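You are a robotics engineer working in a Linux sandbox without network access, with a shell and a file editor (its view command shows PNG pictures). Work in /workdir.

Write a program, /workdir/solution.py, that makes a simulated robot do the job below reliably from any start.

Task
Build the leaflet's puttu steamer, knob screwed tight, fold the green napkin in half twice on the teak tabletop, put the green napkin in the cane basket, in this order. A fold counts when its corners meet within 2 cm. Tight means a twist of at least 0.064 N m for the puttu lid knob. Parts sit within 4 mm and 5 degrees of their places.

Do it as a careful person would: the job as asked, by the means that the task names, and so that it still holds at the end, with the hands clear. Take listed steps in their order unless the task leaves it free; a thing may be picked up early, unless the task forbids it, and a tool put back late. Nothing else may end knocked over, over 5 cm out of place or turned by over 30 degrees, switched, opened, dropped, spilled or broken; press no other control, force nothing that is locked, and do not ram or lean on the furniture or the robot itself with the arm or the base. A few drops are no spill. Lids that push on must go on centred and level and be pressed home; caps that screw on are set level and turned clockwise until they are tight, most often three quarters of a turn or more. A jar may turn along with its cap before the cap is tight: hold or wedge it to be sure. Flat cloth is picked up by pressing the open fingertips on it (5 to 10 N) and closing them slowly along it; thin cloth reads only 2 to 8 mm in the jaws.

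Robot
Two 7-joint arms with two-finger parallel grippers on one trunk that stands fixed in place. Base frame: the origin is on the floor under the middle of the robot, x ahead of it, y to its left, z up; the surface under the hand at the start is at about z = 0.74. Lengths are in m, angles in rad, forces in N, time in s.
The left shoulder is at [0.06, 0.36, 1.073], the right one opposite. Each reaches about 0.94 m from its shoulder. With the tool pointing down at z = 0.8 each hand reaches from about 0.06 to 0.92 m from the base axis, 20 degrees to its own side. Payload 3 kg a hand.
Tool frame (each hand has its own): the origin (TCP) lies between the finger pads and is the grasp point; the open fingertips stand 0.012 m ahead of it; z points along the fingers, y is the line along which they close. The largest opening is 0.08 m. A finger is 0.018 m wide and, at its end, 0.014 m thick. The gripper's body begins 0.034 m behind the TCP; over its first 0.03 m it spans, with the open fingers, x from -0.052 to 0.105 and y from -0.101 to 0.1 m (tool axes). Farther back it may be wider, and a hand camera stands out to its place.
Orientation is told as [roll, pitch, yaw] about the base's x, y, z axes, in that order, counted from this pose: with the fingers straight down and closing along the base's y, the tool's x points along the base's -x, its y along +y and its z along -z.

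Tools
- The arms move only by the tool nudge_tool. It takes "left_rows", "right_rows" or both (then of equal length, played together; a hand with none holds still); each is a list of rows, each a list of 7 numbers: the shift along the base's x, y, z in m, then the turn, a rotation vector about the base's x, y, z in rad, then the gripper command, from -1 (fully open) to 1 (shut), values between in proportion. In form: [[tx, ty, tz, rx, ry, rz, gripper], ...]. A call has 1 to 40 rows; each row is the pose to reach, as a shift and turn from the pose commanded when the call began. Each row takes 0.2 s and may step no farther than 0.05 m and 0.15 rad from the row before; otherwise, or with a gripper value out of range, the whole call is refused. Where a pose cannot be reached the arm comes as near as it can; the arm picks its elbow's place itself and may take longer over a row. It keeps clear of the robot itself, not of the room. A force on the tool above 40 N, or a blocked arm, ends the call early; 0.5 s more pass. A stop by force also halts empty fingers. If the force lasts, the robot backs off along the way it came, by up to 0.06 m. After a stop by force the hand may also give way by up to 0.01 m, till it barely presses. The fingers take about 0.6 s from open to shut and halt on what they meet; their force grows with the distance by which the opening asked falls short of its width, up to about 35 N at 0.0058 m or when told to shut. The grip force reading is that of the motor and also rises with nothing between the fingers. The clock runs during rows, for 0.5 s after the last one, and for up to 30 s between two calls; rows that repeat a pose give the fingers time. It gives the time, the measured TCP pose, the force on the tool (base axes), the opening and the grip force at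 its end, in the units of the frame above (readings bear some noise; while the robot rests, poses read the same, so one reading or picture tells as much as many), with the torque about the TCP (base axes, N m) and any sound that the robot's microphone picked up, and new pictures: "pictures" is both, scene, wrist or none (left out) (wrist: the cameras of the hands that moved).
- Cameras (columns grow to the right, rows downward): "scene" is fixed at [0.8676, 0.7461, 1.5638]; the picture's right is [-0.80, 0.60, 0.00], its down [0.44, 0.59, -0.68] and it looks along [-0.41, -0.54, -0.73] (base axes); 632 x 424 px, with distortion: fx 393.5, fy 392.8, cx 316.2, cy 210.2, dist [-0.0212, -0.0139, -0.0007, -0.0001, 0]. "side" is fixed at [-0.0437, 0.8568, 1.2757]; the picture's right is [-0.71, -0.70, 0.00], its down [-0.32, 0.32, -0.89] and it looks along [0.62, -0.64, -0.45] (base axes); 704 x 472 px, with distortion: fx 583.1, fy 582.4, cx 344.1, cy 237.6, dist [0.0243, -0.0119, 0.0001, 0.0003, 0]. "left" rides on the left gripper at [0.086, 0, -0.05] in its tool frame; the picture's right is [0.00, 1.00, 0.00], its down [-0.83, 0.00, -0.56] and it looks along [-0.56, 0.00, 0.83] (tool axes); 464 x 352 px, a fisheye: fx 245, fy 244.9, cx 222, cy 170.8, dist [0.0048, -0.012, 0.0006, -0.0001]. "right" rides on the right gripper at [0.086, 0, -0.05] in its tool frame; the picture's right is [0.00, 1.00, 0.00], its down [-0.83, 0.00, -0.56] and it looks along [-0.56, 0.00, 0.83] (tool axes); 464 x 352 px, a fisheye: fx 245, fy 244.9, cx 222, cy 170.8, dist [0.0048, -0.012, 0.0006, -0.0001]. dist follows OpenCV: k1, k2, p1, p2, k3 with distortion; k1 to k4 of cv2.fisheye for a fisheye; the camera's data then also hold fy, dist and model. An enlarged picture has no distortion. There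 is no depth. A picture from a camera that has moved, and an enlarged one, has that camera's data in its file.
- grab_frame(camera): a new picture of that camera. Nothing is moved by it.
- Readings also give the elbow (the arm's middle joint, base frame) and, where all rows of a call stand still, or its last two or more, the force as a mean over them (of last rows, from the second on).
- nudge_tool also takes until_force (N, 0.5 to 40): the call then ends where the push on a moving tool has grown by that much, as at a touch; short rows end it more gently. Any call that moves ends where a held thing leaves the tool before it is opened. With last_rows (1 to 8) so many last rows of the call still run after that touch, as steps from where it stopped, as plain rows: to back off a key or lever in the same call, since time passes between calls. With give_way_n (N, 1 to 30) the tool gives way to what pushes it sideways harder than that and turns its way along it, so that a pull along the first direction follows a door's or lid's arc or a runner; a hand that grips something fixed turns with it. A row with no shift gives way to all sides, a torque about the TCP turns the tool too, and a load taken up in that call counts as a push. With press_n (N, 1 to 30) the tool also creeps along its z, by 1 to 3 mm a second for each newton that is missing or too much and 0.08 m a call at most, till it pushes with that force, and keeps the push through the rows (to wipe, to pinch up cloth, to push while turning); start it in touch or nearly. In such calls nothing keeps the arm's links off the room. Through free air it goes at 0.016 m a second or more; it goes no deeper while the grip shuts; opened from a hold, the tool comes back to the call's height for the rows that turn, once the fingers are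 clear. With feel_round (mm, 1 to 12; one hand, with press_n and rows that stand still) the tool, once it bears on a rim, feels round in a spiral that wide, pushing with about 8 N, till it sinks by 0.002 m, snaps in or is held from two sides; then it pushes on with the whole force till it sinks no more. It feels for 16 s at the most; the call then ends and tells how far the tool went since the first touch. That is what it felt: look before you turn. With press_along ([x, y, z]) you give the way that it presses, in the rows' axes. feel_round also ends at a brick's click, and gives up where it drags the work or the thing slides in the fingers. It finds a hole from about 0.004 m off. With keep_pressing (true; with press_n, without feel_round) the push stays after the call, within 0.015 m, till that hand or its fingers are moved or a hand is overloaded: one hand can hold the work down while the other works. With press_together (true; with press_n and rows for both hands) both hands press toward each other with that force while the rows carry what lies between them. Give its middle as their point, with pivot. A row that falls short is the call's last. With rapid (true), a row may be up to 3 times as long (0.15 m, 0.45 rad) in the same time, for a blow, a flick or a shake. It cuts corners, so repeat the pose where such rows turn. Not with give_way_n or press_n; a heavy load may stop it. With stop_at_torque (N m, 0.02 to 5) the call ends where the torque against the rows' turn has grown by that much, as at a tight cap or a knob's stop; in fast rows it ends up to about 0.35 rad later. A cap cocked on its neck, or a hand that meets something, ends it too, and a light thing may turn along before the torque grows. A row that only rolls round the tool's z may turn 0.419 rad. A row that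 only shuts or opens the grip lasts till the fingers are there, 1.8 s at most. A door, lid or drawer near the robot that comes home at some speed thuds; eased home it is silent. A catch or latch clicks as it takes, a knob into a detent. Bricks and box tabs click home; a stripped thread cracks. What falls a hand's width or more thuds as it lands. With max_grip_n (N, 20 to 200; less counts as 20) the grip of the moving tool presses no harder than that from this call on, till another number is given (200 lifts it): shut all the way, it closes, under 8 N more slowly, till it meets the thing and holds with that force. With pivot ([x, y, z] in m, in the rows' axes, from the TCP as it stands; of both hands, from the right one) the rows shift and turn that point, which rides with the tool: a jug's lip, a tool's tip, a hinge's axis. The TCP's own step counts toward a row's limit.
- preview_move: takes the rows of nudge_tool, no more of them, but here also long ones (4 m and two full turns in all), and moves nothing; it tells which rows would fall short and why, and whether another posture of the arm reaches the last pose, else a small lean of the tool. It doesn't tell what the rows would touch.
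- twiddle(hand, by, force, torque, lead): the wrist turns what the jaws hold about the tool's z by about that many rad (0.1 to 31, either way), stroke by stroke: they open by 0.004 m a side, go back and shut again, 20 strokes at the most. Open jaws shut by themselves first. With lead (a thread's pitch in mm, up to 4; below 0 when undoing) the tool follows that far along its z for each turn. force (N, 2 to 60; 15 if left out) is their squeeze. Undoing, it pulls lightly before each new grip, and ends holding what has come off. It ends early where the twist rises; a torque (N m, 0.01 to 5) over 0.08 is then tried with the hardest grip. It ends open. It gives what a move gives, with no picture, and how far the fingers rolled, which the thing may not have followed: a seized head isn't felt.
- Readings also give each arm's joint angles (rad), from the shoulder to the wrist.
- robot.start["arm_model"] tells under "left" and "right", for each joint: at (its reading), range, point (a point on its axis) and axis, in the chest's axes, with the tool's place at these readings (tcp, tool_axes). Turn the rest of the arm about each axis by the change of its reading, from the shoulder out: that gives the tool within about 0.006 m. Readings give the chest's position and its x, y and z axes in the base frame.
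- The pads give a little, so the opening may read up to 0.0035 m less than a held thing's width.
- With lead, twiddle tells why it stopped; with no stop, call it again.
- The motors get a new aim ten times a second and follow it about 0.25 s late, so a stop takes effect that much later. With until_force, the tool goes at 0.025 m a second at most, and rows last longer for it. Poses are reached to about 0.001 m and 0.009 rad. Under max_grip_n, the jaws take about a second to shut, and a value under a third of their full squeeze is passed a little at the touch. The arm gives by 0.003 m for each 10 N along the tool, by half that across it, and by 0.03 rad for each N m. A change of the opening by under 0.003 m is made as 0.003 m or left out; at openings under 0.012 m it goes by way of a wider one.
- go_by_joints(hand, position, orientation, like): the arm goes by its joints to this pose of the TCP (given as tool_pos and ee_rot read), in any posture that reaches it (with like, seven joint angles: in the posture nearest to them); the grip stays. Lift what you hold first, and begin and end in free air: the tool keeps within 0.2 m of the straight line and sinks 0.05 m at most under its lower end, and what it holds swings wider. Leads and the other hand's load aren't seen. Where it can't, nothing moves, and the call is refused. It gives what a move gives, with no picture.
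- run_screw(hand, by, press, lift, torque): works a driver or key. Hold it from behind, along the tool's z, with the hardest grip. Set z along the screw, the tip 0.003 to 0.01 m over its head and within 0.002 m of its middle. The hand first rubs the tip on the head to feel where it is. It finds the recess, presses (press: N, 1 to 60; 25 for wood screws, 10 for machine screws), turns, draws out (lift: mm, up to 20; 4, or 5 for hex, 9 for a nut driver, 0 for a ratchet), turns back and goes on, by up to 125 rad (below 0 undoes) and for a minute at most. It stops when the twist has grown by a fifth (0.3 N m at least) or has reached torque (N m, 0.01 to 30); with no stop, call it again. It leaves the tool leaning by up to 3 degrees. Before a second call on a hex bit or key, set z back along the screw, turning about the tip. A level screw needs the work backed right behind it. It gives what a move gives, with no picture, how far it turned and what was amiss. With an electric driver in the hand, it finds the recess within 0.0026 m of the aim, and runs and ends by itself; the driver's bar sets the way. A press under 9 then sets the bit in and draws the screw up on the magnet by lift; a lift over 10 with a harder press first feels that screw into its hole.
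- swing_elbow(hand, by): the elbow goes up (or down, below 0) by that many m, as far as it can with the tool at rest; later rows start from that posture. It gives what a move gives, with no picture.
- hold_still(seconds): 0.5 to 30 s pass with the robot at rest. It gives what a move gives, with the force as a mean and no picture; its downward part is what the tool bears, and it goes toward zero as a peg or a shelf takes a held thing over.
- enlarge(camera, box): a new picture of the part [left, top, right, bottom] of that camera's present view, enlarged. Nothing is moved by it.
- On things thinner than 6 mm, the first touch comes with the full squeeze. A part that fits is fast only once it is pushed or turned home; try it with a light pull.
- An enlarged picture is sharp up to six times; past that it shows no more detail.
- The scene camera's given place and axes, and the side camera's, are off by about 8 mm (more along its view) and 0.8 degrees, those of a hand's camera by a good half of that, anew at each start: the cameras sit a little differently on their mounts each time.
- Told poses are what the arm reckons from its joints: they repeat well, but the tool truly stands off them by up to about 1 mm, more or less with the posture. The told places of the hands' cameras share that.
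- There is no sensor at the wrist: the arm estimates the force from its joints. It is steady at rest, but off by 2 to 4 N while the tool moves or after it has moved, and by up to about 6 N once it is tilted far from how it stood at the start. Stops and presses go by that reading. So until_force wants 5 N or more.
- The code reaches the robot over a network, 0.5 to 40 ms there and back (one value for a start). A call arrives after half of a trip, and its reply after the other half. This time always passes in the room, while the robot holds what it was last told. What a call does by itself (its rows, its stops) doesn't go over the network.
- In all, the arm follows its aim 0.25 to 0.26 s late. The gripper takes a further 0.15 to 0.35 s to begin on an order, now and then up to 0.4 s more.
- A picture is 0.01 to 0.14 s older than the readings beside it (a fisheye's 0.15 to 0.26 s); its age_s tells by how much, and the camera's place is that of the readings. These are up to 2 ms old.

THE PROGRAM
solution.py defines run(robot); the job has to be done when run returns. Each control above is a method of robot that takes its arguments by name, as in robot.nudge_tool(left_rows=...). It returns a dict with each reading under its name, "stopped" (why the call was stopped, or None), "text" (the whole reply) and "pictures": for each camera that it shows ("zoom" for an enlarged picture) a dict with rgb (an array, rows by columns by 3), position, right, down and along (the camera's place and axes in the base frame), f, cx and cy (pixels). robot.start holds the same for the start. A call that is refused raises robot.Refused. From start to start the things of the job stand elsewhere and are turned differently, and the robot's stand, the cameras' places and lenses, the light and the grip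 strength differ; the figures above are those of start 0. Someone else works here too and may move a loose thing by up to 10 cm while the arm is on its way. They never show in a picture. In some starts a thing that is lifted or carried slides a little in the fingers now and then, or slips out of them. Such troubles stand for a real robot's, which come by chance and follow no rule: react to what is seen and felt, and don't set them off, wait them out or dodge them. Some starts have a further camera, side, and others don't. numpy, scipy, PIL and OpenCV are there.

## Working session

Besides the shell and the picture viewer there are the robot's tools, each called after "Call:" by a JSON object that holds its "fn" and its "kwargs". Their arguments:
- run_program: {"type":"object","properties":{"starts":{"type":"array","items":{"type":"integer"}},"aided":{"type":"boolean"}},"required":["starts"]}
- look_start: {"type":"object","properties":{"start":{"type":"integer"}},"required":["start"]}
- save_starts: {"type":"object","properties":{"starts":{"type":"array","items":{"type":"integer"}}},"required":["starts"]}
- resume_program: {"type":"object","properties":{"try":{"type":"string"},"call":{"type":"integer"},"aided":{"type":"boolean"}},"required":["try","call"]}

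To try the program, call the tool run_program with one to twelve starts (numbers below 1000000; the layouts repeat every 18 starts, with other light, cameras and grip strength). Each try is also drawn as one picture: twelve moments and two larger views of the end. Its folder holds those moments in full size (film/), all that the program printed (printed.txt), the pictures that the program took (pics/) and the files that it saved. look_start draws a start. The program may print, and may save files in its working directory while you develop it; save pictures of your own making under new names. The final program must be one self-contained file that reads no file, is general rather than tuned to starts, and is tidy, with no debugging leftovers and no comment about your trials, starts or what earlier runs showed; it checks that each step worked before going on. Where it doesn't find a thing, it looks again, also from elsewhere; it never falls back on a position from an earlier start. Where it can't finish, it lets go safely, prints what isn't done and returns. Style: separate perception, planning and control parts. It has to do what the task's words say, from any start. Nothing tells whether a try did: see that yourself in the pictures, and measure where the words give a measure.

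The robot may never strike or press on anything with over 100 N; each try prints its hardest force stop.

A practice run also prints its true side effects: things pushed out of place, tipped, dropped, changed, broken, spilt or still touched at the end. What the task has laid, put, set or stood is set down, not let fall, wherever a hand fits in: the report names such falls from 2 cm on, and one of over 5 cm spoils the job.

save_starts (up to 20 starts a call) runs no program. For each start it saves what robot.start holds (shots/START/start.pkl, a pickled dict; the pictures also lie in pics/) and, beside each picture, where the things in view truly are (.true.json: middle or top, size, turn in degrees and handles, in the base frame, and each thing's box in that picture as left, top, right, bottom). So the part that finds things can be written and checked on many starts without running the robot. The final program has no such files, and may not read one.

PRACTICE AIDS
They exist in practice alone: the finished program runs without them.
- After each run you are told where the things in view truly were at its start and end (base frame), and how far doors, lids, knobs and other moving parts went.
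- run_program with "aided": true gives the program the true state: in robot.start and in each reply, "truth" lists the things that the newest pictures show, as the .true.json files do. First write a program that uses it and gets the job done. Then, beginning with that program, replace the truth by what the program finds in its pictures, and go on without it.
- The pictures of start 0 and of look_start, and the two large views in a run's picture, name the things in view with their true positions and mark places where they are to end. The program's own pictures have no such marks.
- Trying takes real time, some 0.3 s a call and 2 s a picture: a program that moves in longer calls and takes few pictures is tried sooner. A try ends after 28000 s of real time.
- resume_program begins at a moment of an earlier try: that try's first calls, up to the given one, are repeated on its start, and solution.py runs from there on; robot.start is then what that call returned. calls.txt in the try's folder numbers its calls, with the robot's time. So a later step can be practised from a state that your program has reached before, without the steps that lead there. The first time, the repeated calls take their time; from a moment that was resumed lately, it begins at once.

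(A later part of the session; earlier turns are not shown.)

```bash
cd /workdir; cat src/42_clearance.py; cat dev/t_chain2.py; cat dev/t_chain3.py | head -30; cat dev/exp.sh; cat tmp/dry.py
```

```text
# ---------------------------------------------------------------------------
# Planning: room for the hand and the arm
# ---------------------------------------------------------------------------

ARM_BALLS = 8


def hand_boxes(opening):
    """The gripper as boxes (low corner, high corner) in the tool frame; the four of the fingers come first."""
    half = opening / 2
    boxes = []
    for side in (-1, 1):
        boxes.append([(-0.009, side * half, -0.008), (0.009, side * (half + 0.014), FINGERTIP)])
        boxes.append([(-0.011, side * half, -0.034), (0.011, side * (half + 0.027), -0.008)])
    boxes += [[(-0.03, -0.102, -0.11), (0.03, 0.102, -0.034)], [(-0.053, -0.04, -0.11), (0.107, 0.04, -0.034)],
              [(-0.06, -0.06, -0.25), (0.06, 0.06, -0.11)]]
    return np.sort(np.array(boxes), axis=1)


def hand_clearance(poses, boxes, points, most=0.03):
    """For each pose, the least distance from the boxes to the points."""
    room = np.full(len(poses), most)
    middles, halves = boxes.mean(axis=1).astype(np.float32), (np.diff(boxes, axis=1)[:, 0] / 2).astype(np.float32)
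    for i, pose in enumerate(poses):
        local = ((points - pose.p) @ pose.R).astype(np.float32)
        local = local[((local > boxes[:, 0].min(axis=0) - most) & (local < boxes[:, 1].max(axis=0) + most)).all(axis=1)]
        if len(local):
            outside = np.abs(local[:, None] - middles) - halves
            room[i] = min(most, (norm(np.maximum(outside, 0)) + np.minimum(outside.max(axis=2), 0)).min())
    return room


def arm_balls(arm, joints):
    """The arm from the elbow to the fingers as balls, the hand's last: centres for each row of joint angles, and radii."""
    p, R, points, axes = arm.forward(joints)
    elbow, wrist, side = points[:, 3], points[:, 4], axes[:, 5]
    balls = [(wrist + share * (elbow - wrist) + offset * side, radius) for share, offset, radius in (
        (1.0, 0.0, 0.075), (0.75, 0.0, 0.075), (0.5, 0.02, 0.062), (0.25, 0.05, 0.062), (0.0, 0.065, 0.062), (0.0, -0.025, 0.062))]
    balls += [(p + R @ vec(*place), radius) for *place, radius in (
        (0, 0, -0.24, 0.055), (0, 0, -0.18, 0.055), (0, 0.035, -0.125, 0.05), (0, -0.035, -0.125, 0.05),
        (0, 0, -0.07, 0.038), (0, 0.07, -0.07, 0.038), (0, -0.07, -0.07, 0.038), (0.086, 0, -0.055, 0.026),
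        (0, 0.03, -0.012, 0.022), (0, -0.03, -0.012, 0.022))]
    return np.stack([centre for centre, _ in balls], axis=1), np.array([radius for _, radius in balls])


def gap_between(first, second):
    """The least gap between two sets of balls, row by row."""
    (a, a_radii), (b, b_radii) = first, second
    return (norm(a[:, :, None] - b[:, None]) - a_radii[:, None] - b_radii).min(axis=(1, 2))


class Space:
    """Judges hand poses by their ease: 1 where there is room to spare, below 0 where the pose cannot be taken."""

    def __init__(self, arms, room, without=()):
        self.arms, self.room = arms, room
        self.points = room.obstacles(without)
        self.tree = cKDTree(self.points)

    def parked(self, hand):
        return Pose(vec(0.4, 0.55, 1.13) if hand == "left" else vec(0.38, self.room.ends[0] + 0.18, 1.05), pointing_down())

    def hand_room(self, poses, opening, most=0.03):
        boxes = hand_boxes(opening)
        corners = np.array([corner for box in boxes[4:] for corner in itertools.product(*box.T)])
        corners = np.array([pose @ corners for pose in poses])
        to_room = np.minimum(corners[..., 2] - self.room.floor(corners), self.room.to_walls(corners) - 0.02).min(axis=1)
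        return np.minimum(hand_clearance(poses, boxes, self.points, most), to_room)

    def arm_room(self, hand, joints):
        centres, radii = arm_balls(self.arms[hand], joints)
        to_things = np.minimum(self.tree.query(centres, distance_upper_bound=0.15)[0], centres[..., 2] - TABLE)
        return (np.minimum(self.room.to_walls(centres), to_things) - radii)[:, :ARM_BALLS].min(axis=1)

    def ease(self, hand, poses, opening, berth=0.012):
        """The ease of each pose, and the joint angles for it."""
        joints, margin = self.arms[hand].solve(poses)
        ease = np.minimum((margin - 0.02) / 0.15, self.arm_room(hand, joints) / 0.03).clip(None, 1)
        open_ones = np.flatnonzero(ease > 0)
        if len(open_ones):
            room = self.hand_room([poses[i] for i in open_ones], opening, berth + 0.002)
            ease[open_ones] = np.minimum(ease[open_ones], (room - 0.002) / berth)
        return ease, joints

    def mutual_ease(self, joints, least_gap=-0.002):
        """The ease that the two arms leave each other, for rows of joint angles {hand: rows}."""
        return ((gap_between(*(arm_balls(self.arms[hand], joints[hand]) for hand in HANDS)) - least_gap) / 0.03).clip(None, 1)

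    def lone_ease(self, hand, poses, opening, berth=0.012):
        """As ease, while the other hand is parked."""
        ease, joints = self.ease(hand, poses, opening, berth)
        idle = self.arms[other(hand)].solve([self.parked(other(hand))])[0]
        return np.minimum(ease, self.mutual_ease({hand: joints, other(hand): idle}, 0.012)), joints

    def path_ease(self, paths, opening):
        """The least ease along the paths {hand: poses}, which are to be followed without a change of posture."""
        solved = {hand: (self.ease if len(paths) == 2 else self.lone_ease)(hand, path, opening) for hand, path in paths.items()}
        joints = {hand: rows for hand, (_, rows) in solved.items()}
        if max(np.abs(np.diff(rows, axis=0)).max() for rows in joints.values()) > 1.5:
            return -1.0
        return min([ease.min() for ease, _ in solved.values()] + ([self.mutual_ease(joints).min()] if len(paths) == 2 else []))

    def relaxed(self, hand, pose, least_lean=0.0):
        """The pose leaned so that the wrist is within easy reach and before the shelf; the higher the hand, the more it may lean."""
        shoulder = self.arms[hand].shoulder
        outward = level(pose.p - shoulder)
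        wrist = shoulder + unit(outward) * np.clip(norm(outward), 0.36, 0.7 - 0.35 * max(0.0, pose.p[2] - 1.0))
        if pose.p[2] > SHELF_UNDERSIDE - 0.42:
            wrist[0] = min(wrist[0], self.room.front + SHELF_SETBACK - 0.14)
        lean = level(pose.p - wrist) / 0.22
        most = np.clip(4 * (pose.p[2] - TABLE - 0.04), least_lean, 0.8)
        return pose.nudged(np.r_[0, 0, 0, np.cross(unit(lean), UP) * min(norm(lean), most)])

    def lifted(self, hand, pose, height):
        """The pose raised to at least that height, and kept off the shoulder, where the arm could not fold enough."""
        rise = max(0.0, height - pose.p[2])
        outward = level(pose.p - 0.2 * pose.axis - self.arms[hand].shoulder)
        return pose.shifted(UP * rise + unit(outward) * np.clip(0.33 - norm(outward), 0, rise / 2))

    def is_short_way(self, hand, start, goal, joints):
        """Whether the hand can go straight to a near goal with room to spare, and the arm's posture has not strayed."""
        if norm(goal.p - start.p) > 0.2 or norm(turn_vector(goal.R @ start.R.T)) > 2.2:
            return False
        ease, angles = self.lone_ease(hand, [start.blend(goal, share) for share in np.linspace(0, 1, 12)], FULL_OPENING, 0.02)
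        return ease[1:-1].min() > 0.5 and np.abs(np.diff(np.r_[[joints], angles], axis=0)).max() < 0.4

    def route(self, hand, start, goal, opening):
        """The lowest poses over start and goal between which the arm can swing by its joints."""
        arm, routes = self.arms[hand], []
        for height in np.arange(0.88, 1.2, 0.06):
            ends = [self.lifted(hand, pose, height) for pose in (start, goal)]
            joints, margins = arm.solve(ends)
            between = np.linspace(*joints, 14)[1:-1]
            poses = [Pose(p, R) for p, R in zip(*arm.forward(between)[:2])]
            room = min(self.arm_room(hand, between).min(), self.hand_room(poses, opening, 0.05).min())
            routes.append((min(room, 0.04) - (margins[1] < 0) - 0.5 * (margins[0] < 0), ends))
            if routes[-1][0] >= 0.04:
                break
        return max(routes, key=lambda route: route[0])[1]


# ---------------------------------------------------------------------------
# Planning: where to look from
# ---------------------------------------------------------------------------

LOOKER = "left"
ALL_ROUND = np.arange(24) * np.pi / 12


def viewpoint(point, distance, yaw, elevation, above_axis=0.2):
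    """The tool pose from which the hand camera sees the point a little above its axis, clear of the fingers."""
    R = turn(UP * yaw) @ turn(vec(0, elevation - np.pi / 2 + CAMERA_SLANT - above_axis, 0)) @ FINGERS_DOWN
    sight = vec(-np.sin(CAMERA_SLANT - above_axis), 0, np.cos(CAMERA_SLANT - above_axis))
    return Pose(point - R @ (distance * sight + CAMERA_MOUNT), R)


def sight_angles(tool, points):
    """The angles (to the right, downward) at which the hand camera sees the points."""
    local = (tool.inverse() @ points - CAMERA_MOUNT) @ turn(vec(0, -CAMERA_SLANT, 0))
    off_axis = np.arctan2(norm(local[:, :2]), local[:, 2])
    return unit(local[:, 1::-1] * (1, -1)) * off_axis[:, None]


def share_in_sight(tool, points):
    right, down = sight_angles(tool, points).T
    return np.mean((np.abs(right) < 0.85) & (down > -0.67) & (down < 0.28))


def plan_look(space, joints, points, distances, elevations, yaws):
    """The easiest pose from which the looking hand sees the points; joints are its present angles."""
    middle = (points.min(axis=0) + points.max(axis=0)) / 2
    options = list(itertools.product(enumerate(distances), enumerate(elevations), yaws))
    poses = [viewpoint(middle, distance, yaw, elevation) for (_, distance), (_, elevation), yaw in options]
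    if not poses:
        raise StepFailed("there is no side left from which to look")
    ease, angles = space.lone_ease(LOOKER, poses, FULL_OPENING, 0.025)
    ranks = np.array([first + second for (first, _), (second, _), _ in options])
    shown = np.array([share_in_sight(pose, points) for pose in poses])
    score = np.where(ease > 0, np.minimum(ease, 0.7) + 3 * shown - 0.1 * ranks - 0.03 * np.abs(angles - joints).max(axis=1), -np.inf)
    if not np.isfinite(score.max()):
        raise StepFailed(f"there is no place from which to look at {np.round(middle, 2)}")
    return poses[np.argmax(score)]


exec(open('/workdir/dev/t_chain.py').read().split("def one(k)")[0])
ISheet.gaps=property(lambda s:np.full((4,6),.004)+np.array([0,s.faults[0]*.02,0,0])[:,None])
ISheet.shortfall=lambda s,c:np.zeros(np.shape(c)[:-1])+.003
def nap(end,l,w):
    N=INap(end,l,w); N.middle=N.outline.mean(0); return N
def one(k):
    T=RO[k]; R=room_of(T); arms=Rig(FakeRobot(0)).arms
    R.parts={POT:Pose(at_height(R.board.p+vec(.0,.25,0),TABLE),np.eye(3))}; S=Space(arms,R)
    lane=(R.basket.p[1]+R.board.p[1])/2; out=['%2d %.3f'%(k,R.front)]
    h=hang_between(vec(R.front+.12,lane-.125,0),vec(R.front+.12,lane+.125,0),HEM_HANG_LENGTH,NAPKIN_SIDE)
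    C=plan_relaying(S,[h.reversed()],True) or plan_relaying(S,[h.reversed()]) or plan_relaying(S,[h]); out.append(show('hem',C,R)+(' fl' if C and C.hang.flipped else ''))
    if C is None: return ' '.join(out)
    sh=ISheet(C.lay.end@frame(vec(.013-HALF,0,0),0)); t=time.time(); F=plan_first_fold(S,sh,.011,C.lay.end); out+=[show('| f1',F,R)+' %.0fs'%(time.time()-t)]
    if F:
        F2=plan_second_fold(S,nap(F.lay.end,HALF-.002,NAPKIN_SIDE),F.lay.end,[]); out.append(show('| f2',F2,R)+(' %s rk%.2f dr%.2f'%(F2.hang.splays,F2.hang.rake,F2.lay.run) if F2 else ''))
        if F2:
            St=plan_stowing(S,spine_hang(nap(along(F2.fold,-.02),HALF,HALF-.002),F.lay.end)); out.append(show('| st',St,R)+(' %s'%list(St.sides) if St else ''))
    return ' '.join(out)
if __name__=='__main__':
    import multiprocessing as mp
    for r in mp.Pool(2).imap(one,[int(a) for a in sys.argv[1:]] or sorted(RO)): print(r,flush=True)
exec(open('/workdir/dev/t_chain.py').read().split("def one(k)")[0])
def space_of(k):
    R=room_of(RO[k]); arms=Rig(FakeRobot(0)).arms
    R.parts={POT:Pose(at_height(R.board.p+vec(.0,.25,0),TABLE),np.eye(3))}; return Space(arms,R)
def one(k):
    S=space_of(k); R=S.room; t=time.time(); F=FoldingSites(S); M=F.merits.reshape(5,-1,5); ys=F.places.reshape(5,-1,5,3)[0,:,0,1]
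    on=(ys+.18-(R.board.p[1]-.13))
    out='%2d X0 %.3f %.0fs y0 %.2f onboard0 %.2f  '%(k,R.front,time.time()-t,ys[0],on[0])
    ch=lambda m:'.' if m<=-2 else '-' if m<0 else str(int(m))
    return out+' '.join(''.join(ch(m) for m in M[i,:,2]) for i in range(5))+' | '+' '.join(''.join(ch(m) for m in M[1,:,j]) for j in (0,4))
if __name__=='__main__':
    import multiprocessing as mp
    for r in mp.Pool(2).imap(one,[int(a) for a in sys.argv[1:]] or sorted(RO)): print(r,flush=True)
#!/bin/bash
# solution.py = all sources + debug helpers + experiment from stdin
cd /workdir; cat src/*.py dev/dbg.py - > solution.py; python3 -m py_compile solution.py
import os; os.makedirs('/workdir/tmp/dry',exist_ok=True); os.chdir('/workdir/tmp/dry')
exec(open('/workdir/solution.py').read()); exec(open('/workdir/dev/fake.py').read())
src=open('/workdir/dev/lib.py').read(); exec(src[src.index('def vload'):])
src=open('/workdir/dev/t_lays.py').read(); exec(src[src.index('def room_of'):src.index('src=open')])
files=iter(['046_start145/n0%d'%i for i in (1,2,3,4,5,6)])
P=Pilot(Fake(9)); P.rig.ncall=0
def see(F,points):
    F.view=v=vload('/workdir/runs/%s.vw'%next(files)); TRUTH.update(v.truth); vars(P.room).update(vars(room_of(TRUTH))); N=nap(v,P.room); P.room.napkin=N.outline[::10]
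    P.look(P.room.napkin,.07,(.52,.46),(1.5,1.35,1.2)); return N
Folder.see=see; P.room.napkin=np.ones((3,3)); find_basket=lambda v:P.room.basket
F=Folder(P); _c=green_share; green_share=lambda *a:_c(*a)*0
for i in range(6):
    try: print(F.advance())
    except StepFailed as e: print(e)
```

```bash
cd /workdir; cat src/44_grasps.py; cat tmp/a_common.py
```

```text
# ---------------------------------------------------------------------------
# Planning: gripping and carrying the steamer's parts
# ---------------------------------------------------------------------------

BUILDER = LOOKER
STANDOFF = 0.06
SEAT_HEIGHTS = {POT: 0.0, NOZZLE: 0.091, CUP: 0.117, SIEVE: 0.140, LID: 0.173, KNOB: 0.203}


@dataclass(frozen=True, eq=False)
class Grip:
    """A way to hold a part.

    `straight` is the tool's pose in the part's frame before it is pitched about the line on which the pads bear,
    which lies `depth` ahead of the TCP. The openings are those to come with, to ask for, and then to expect.
    """
    part: Part
    straight: Pose
    ready: float
    asked: float
    width: float
    depth: float = 0.006
    pitch: float = 0.0

    @property
    def tool(self):
        R = turn(vec(0, self.pitch, 0))
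        return self.straight @ Pose((UP - R @ UP) * self.depth, R)

    @property
    def setting_pitch(self):
        """How far the tool is pitched when it sets the part down, since the gripper must stay off the table."""
        return np.clip(self.pitch, *((-0.5, 0.9) if self.part is SIEVE else (-0.4, 0.68)))

    @property
    def leftover_tilt(self):
        return abs(self.pitch - self.setting_pitch)

    def turned(self, yaw, pitch=0.0):
        return replace(self, straight=frame(np.zeros(3), yaw) @ self.straight, pitch=pitch)


def axial_grip(part, height, *openings):
    return Grip(part, Pose(UP * height, FINGERS_DOWN), *openings)


AXIAL_GRIPS = {grip.part: grip for grip in (
    axial_grip(POT, 0.096, 0.018, FULL_OPENING, 0.038), axial_grip(NOZZLE, 0.040, 0.042, 0.0, 0.017),
    axial_grip(CUP, 0.050, 0.024, FULL_OPENING, 0.039), axial_grip(SIEVE, 0.028, 0.036, 0.0, 0.0123, 0.0085),
    axial_grip(LID, 0.0355, 0.038, 0.0, 0.0145), axial_grip(KNOB, 0.018, 0.046, 0.0, 0.0224, 0.0085))}
RIM_GRIPS = [Grip(CUP, Pose(vec(0.0415, 0, 0.058), turn(vec(0, 0.23, 0)) @ pointing_down(side * np.pi / 2)), 0.026, 0.0, 0.003, 0.003) for side in (-1, 1)]
MOST_PITCH = {POT: 0.2, NOZZLE: 0.4, CUP: 0.4, SIEVE: 2.4, LID: 0.2, KNOB: np.pi}


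def backed(pose, distance=STANDOFF):
    return pose.shifted(-distance * pose.axis)


def all_grips(part):
    steps = int(MOST_PITCH[part] / 0.1 + 0.5)
    grips = [AXIAL_GRIPS[part].turned(yaw, 0.1 * step) for yaw in ALL_ROUND for step in range(-steps, steps + 1)]
    if part is CUP:
        grips += [grip.turned(yaw, pitch) for grip in RIM_GRIPS for yaw in ALL_ROUND[3:-2] for pitch in (-0.4, -0.2, 0, 0.2, 0.4, 0.6)]
    return grips


def grasp_ease(space, poses, opening):
    """The ease of tool poses that are reached and left along the fingers, and the joint angles at them."""
    ease, joints = space.lone_ease(BUILDER, poses, opening)
    far_ease, far_joints = space.lone_ease(BUILDER, [backed(pose) for pose in poses], opening)
    return np.where(np.abs(joints - far_joints).max(axis=1) < 1, np.minimum(ease, far_ease), -1.0), joints


def ranked_grips(space, part, pose, joints):
    """The grips by which the part, lying anyhow, can be taken; first those that let it be set down nearest to upright."""
    grips = [grip for grip in all_grips(part) if (pose @ grip.tool).axis[2] < -0.45]
    if not grips:
        return []
    tools = [pose @ grip.tool for grip in grips]
    ease, angles = grasp_ease(space, tools, max(grip.ready for grip in grips))
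    merit = ease - 0.03 * np.abs(angles - joints).max(axis=1)
    for i in np.flatnonzero(ease > 0):
        fingertips = tools[i] @ np.array(list(itertools.product((-0.009, 0.009), (grips[i].ready / 2 + 0.014) * np.linspace(-1, 1, 5), [FINGERTIP])))
        room = min((fingertips[:, 2] - space.room.floor(fingertips)).min() + 0.001,
                   hand_clearance([grips[i].tool], hand_boxes(grips[i].ready)[4:], part.surface)[0] - 0.002)
        merit[i] += min(room / 0.006, 1) - 5 * grips[i].leftover_tilt - 0.8 * abs(grips[i].pitch) if room > 0 else -np.inf
    return [grips[i] for i in np.argsort(-merit) if ease[i] > 0 and np.isfinite(merit[i])]


def stands_firm(room, part, pose):
    """Whether the part stands upright and well clear of the board's edge."""
    clear = room.on_board(pose.p, -0.012) or not room.on_board(pose.p, part.body.profile[0, 0] + 0.006)
    return clear and angle_between(pose.axis, UP) < 0.3 and abs(room.rise(pose.p)) < 0.01 and room.is_open_table(pose.p, 0.02)


def settled(room, part, pose):
    """The pose as seen, made exactly upright on the floor if the part stands firm."""
    if not stands_firm(room, part, pose):
        return pose
    rim = pose @ (UP * part.body.rims[0, 1])
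    return frame(at_height(rim, room.floor(pose.p)), heading(pose.R[:, 0]))


def plan_centring(space, part, pose, joints):
    """Two grips a quarter turn apart, which between them draw the upright part onto the tool's axis; None without room."""
    grips = [AXIAL_GRIPS[part].turned(yaw) for yaw in ALL_ROUND]
    ease, angles = grasp_ease(space, [pose @ grip.tool for grip in grips], grips[0].ready)
    arcs = [(first + way * np.arange(7)) % len(grips) for first in range(len(grips)) for way in (1, -1)]
    arcs = [arc for arc in arcs if ease[arc].min() > 0.15 and np.abs(np.diff(angles[arc], axis=0)).max() < 1]
    if not arcs:
        return None
    arc = max(arcs, key=lambda arc: ease[arc].min() - 0.1 * np.abs(angles[arc[0]] - joints).max())
    return grips[arc[0]], grips[arc[-1]]


def level_spots(space, part):
    """Free, level spots for the part on and about the board, with a merit for each and its distance from other things."""
    room = space.room
    x, y = (grid.ravel() for grid in np.meshgrid(room.front + np.arange(0.1, 0.36, 0.01), room.board.p[1] + np.arange(-0.16, 0.34, 0.01)))
    spots = np.c_[x, y, np.zeros(len(x))]
    spots[:, 2] = room.floor(spots)
    reach = norm((spots - space.arms[BUILDER].shoulder)[:, :2])
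    apart = cKDTree(np.r_[space.points, room.napkin][:, :2]).query(spots[:, :2])[0]
    margin = max(part.radius, 0.05)
    even = room.on_board(spots, -margin) | ~room.on_board(spots, margin + 0.008)
    merit = np.min([(apart - part.radius - 0.008) / (0.14 - 1.2 * part.radius), (reach - 0.33) / 0.08, (0.72 - reach) / 0.1, np.ones(len(spots))], axis=0)
    usable = even & room.is_open_table(spots, 0.09) & (merit > 0)
    if not usable.any():
        raise StepFailed(f"there is no free place for the {part.name}")
    return spots[usable], merit[usable], apart[usable]


def building_site(space):
    """A spot for the steamer that leaves room to take each part and, later, to fold the napkin."""
    spots, merit, apart = level_spots(space, POT)
    return spots[np.argmax(merit + 3 * (spots[:, 1] - space.room.board.p[1]).clip(None, 0.2) + apart)]


def free_spots(space, part, near):
    """A few good spots for the part, well apart from each other."""
    spots, merit, _ = level_spots(space, part)
    chosen = []
    for spot in spots[np.argsort(norm(spots - near) - merit)]:
        if len(chosen) < 3 and all(norm(spot - earlier) > 0.06 for earlier in chosen):
            chosen.append(spot)
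    return chosen


def settings(grip, spot):
    """The tool poses that set the held part down on the spot, as upright as may be."""
    tools = [frame(np.zeros(3), yaw) @ replace(grip, pitch=grip.setting_pitch).tool for yaw in ALL_ROUND]
    parts = [tool @ grip.tool.inverse() for tool in tools]
    lowest = (parts[0] @ grip.part.surface)[:, 2].min()
    return [tool.shifted(spot - at_height(part @ (UP * grip.part.height / 2), lowest)) for tool, part in zip(tools, parts)]


def carrying_path(space, grip, start, goal, sweep, extra):
    """Up from the start, across and round by sweep, and down to over the goal, with extra height over what is needed."""
    unswept = Pose(goal.p, turn(-UP * sweep) @ goal.R)
    count = int(max(abs(sweep) / 0.4, norm(turn_vector(unswept.R @ start.R.T)) / 0.3, norm(level(goal.p - start.p)) / 0.08)) + 1
    poses = [start.blend(unswept, share).nudged(np.r_[0, 0, 0, UP * sweep * share]) for share in np.linspace(0, 1, count + 1)]
    cargo = np.concatenate([(grip.tool.inverse() @ grip.part.surface) @ pose.R.T for pose in poses])
    off_track = cKDTree(np.linspace(start.p, goal.p, 40)[:, :2]).query(space.points[:, :2])[0]
    under_cargo, under_hand = (space.points[off_track < reach, 2].max(initial=TABLE + BOARD.size[2]) for reach in (norm(cargo[:, :2]).max() + 0.02, 0.125))
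    height = extra + max(under_cargo - cargo[:, 2].min() + 0.022, under_hand - 0.012, start.p[2] + 0.03, goal.p[2] + 0.03)
    path = [space.lifted(BUILDER, pose, height) for pose in poses]
    return [space.lifted(BUILDER, start, start.p[2] + 0.025), *path, goal.raised(min(height - goal.p[2], 0.07))]


def plan_transfer(space, grip, start, goals):
    """The easiest of the goals for the tool, and the path by which to carry the held part to over it; None if there is none."""
    arm = space.arms[BUILDER]
    ease, joints = grasp_ease(space, goals, grip.width)
    sweeps = arm.yaw(joints) - arm.yaw(arm.solve([start])[0])
    ranked = [i for i in np.argsort(0.25 * np.abs(sweeps) - ease) if ease[i] > 0]
    for extra, i in itertools.product((0.0, 0.06), ranked[:14]):
        path = carrying_path(space, grip, start, goals[i], sweeps[i], extra)
        if space.path_ease({BUILDER: path}, grip.width) > 0:
            return goals[i], path
    return None


def plan_setting_down(space, grip, start, spots=None):
    """The transfer of the held part to one of the spots, or to a free one near by."""
    spots = free_spots(space, grip.part, start.p) if spots is None else spots
    return next(filter(None, (plan_transfer(space, grip, start, settings(grip, spot)) for spot in spots)), None)


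def plan_relocation(space, part, pose, joints, spots=None):
    """A grip, and the transfer with it, that stand the part on a level spot as upright as may be."""
    for grip in ranked_grips(space, part, pose, joints)[:12]:
        transfer = plan_setting_down(space, grip, pose @ grip.tool, spots)
        if transfer:
            return grip, transfer
    raise StepFailed(f"the hand has no room to take the {part.name}")
def tcheck(tag,S,q):
    t=TRUTH.get(NAMES[S])
    if t and q is not None: log('  ',tag,S.name,'err',np.round(1000*(q@vec(.0245*(S is CUP),0,S.height/2)-t['centre']),1),'tilt %.0f/%d'%(np.degrees(angle_between(q.axis,UP)),t['tilt']),'true',t['centre'],t['yaw'])
    else: log('  ',tag,S.name,'NONE',t and t['centre'])
CNT=[0]; KEEP=[True]
_lr=Pilot.look
def _lk(P,*a,**k):
    v=_lr(P,*a,**k); CNT[0]+=1
    if KEEP[0]: keep('v%02d'%CNT[0],v)
    return v
Pilot.look=_lk
_insp=Pilot.inspect
def inspect(P,S,q):
    n=CNT[0]; r=_insp(P,S,q); tcheck('inspect v%d-%d #%d t%s'%(n+1,CNT[0],P.rig.ncall,P.rig.readings['time']),S,r); return r
Pilot.inspect=inspect
_low=Builder.lower
def lower(B,goal):
    h=_low(B,goal); log('   lower',B.grip.part.name,'h %.1f'%(1000*h),'dxy',np.round(1000*(B.tool.p-goal.p)[:2],1),'w',B.rig.width('left'),'F',B.rig.force('left')); tcheck('held',B.grip.part,B.room.parts[B.grip.part]); return h
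Builder.lower=lower
_cl=Builder.close
def close(B,g):
    try: _cl(B,g)
    finally: log('   close',g.part.name,'pitch %.1f'%g.pitch,B.rig.width('left'),g.width)
Builder.close=close
_add=Builder.add
def add(B,S):
    _add(B,S); B.pilot.glance(LOOKER); log('ADDED',S.name,'#%d'%B.rig.ncall,'t',B.rig.readings['time'],'real %.0f'%(time.time()-T0),'foot',B.foot); tlog('on',*[x for x in B.stack+[S] if NAMES[x] in TRUTH])
Builder.add=add
_sc=Builder.screw
def screw(B,a,n):
    z=B.tool.p[2]; y=[TRUTH[NAMES[S]]['yaw'] for S in (KNOB,LID,CUP)]; _sc(B,a,n); log('   screw %.1f sunk %.1f'%(n,1000*(z-B.tool.p[2])),'yaws',y,[TRUTH[NAMES[S]]['yaw'] for S in (KNOB,LID,CUP)],'T',B.rig.readings['left_wrist_torque'])
Builder.screw=screw
def print(*a): log('PRINT',*a); builtins.print(*a)
```

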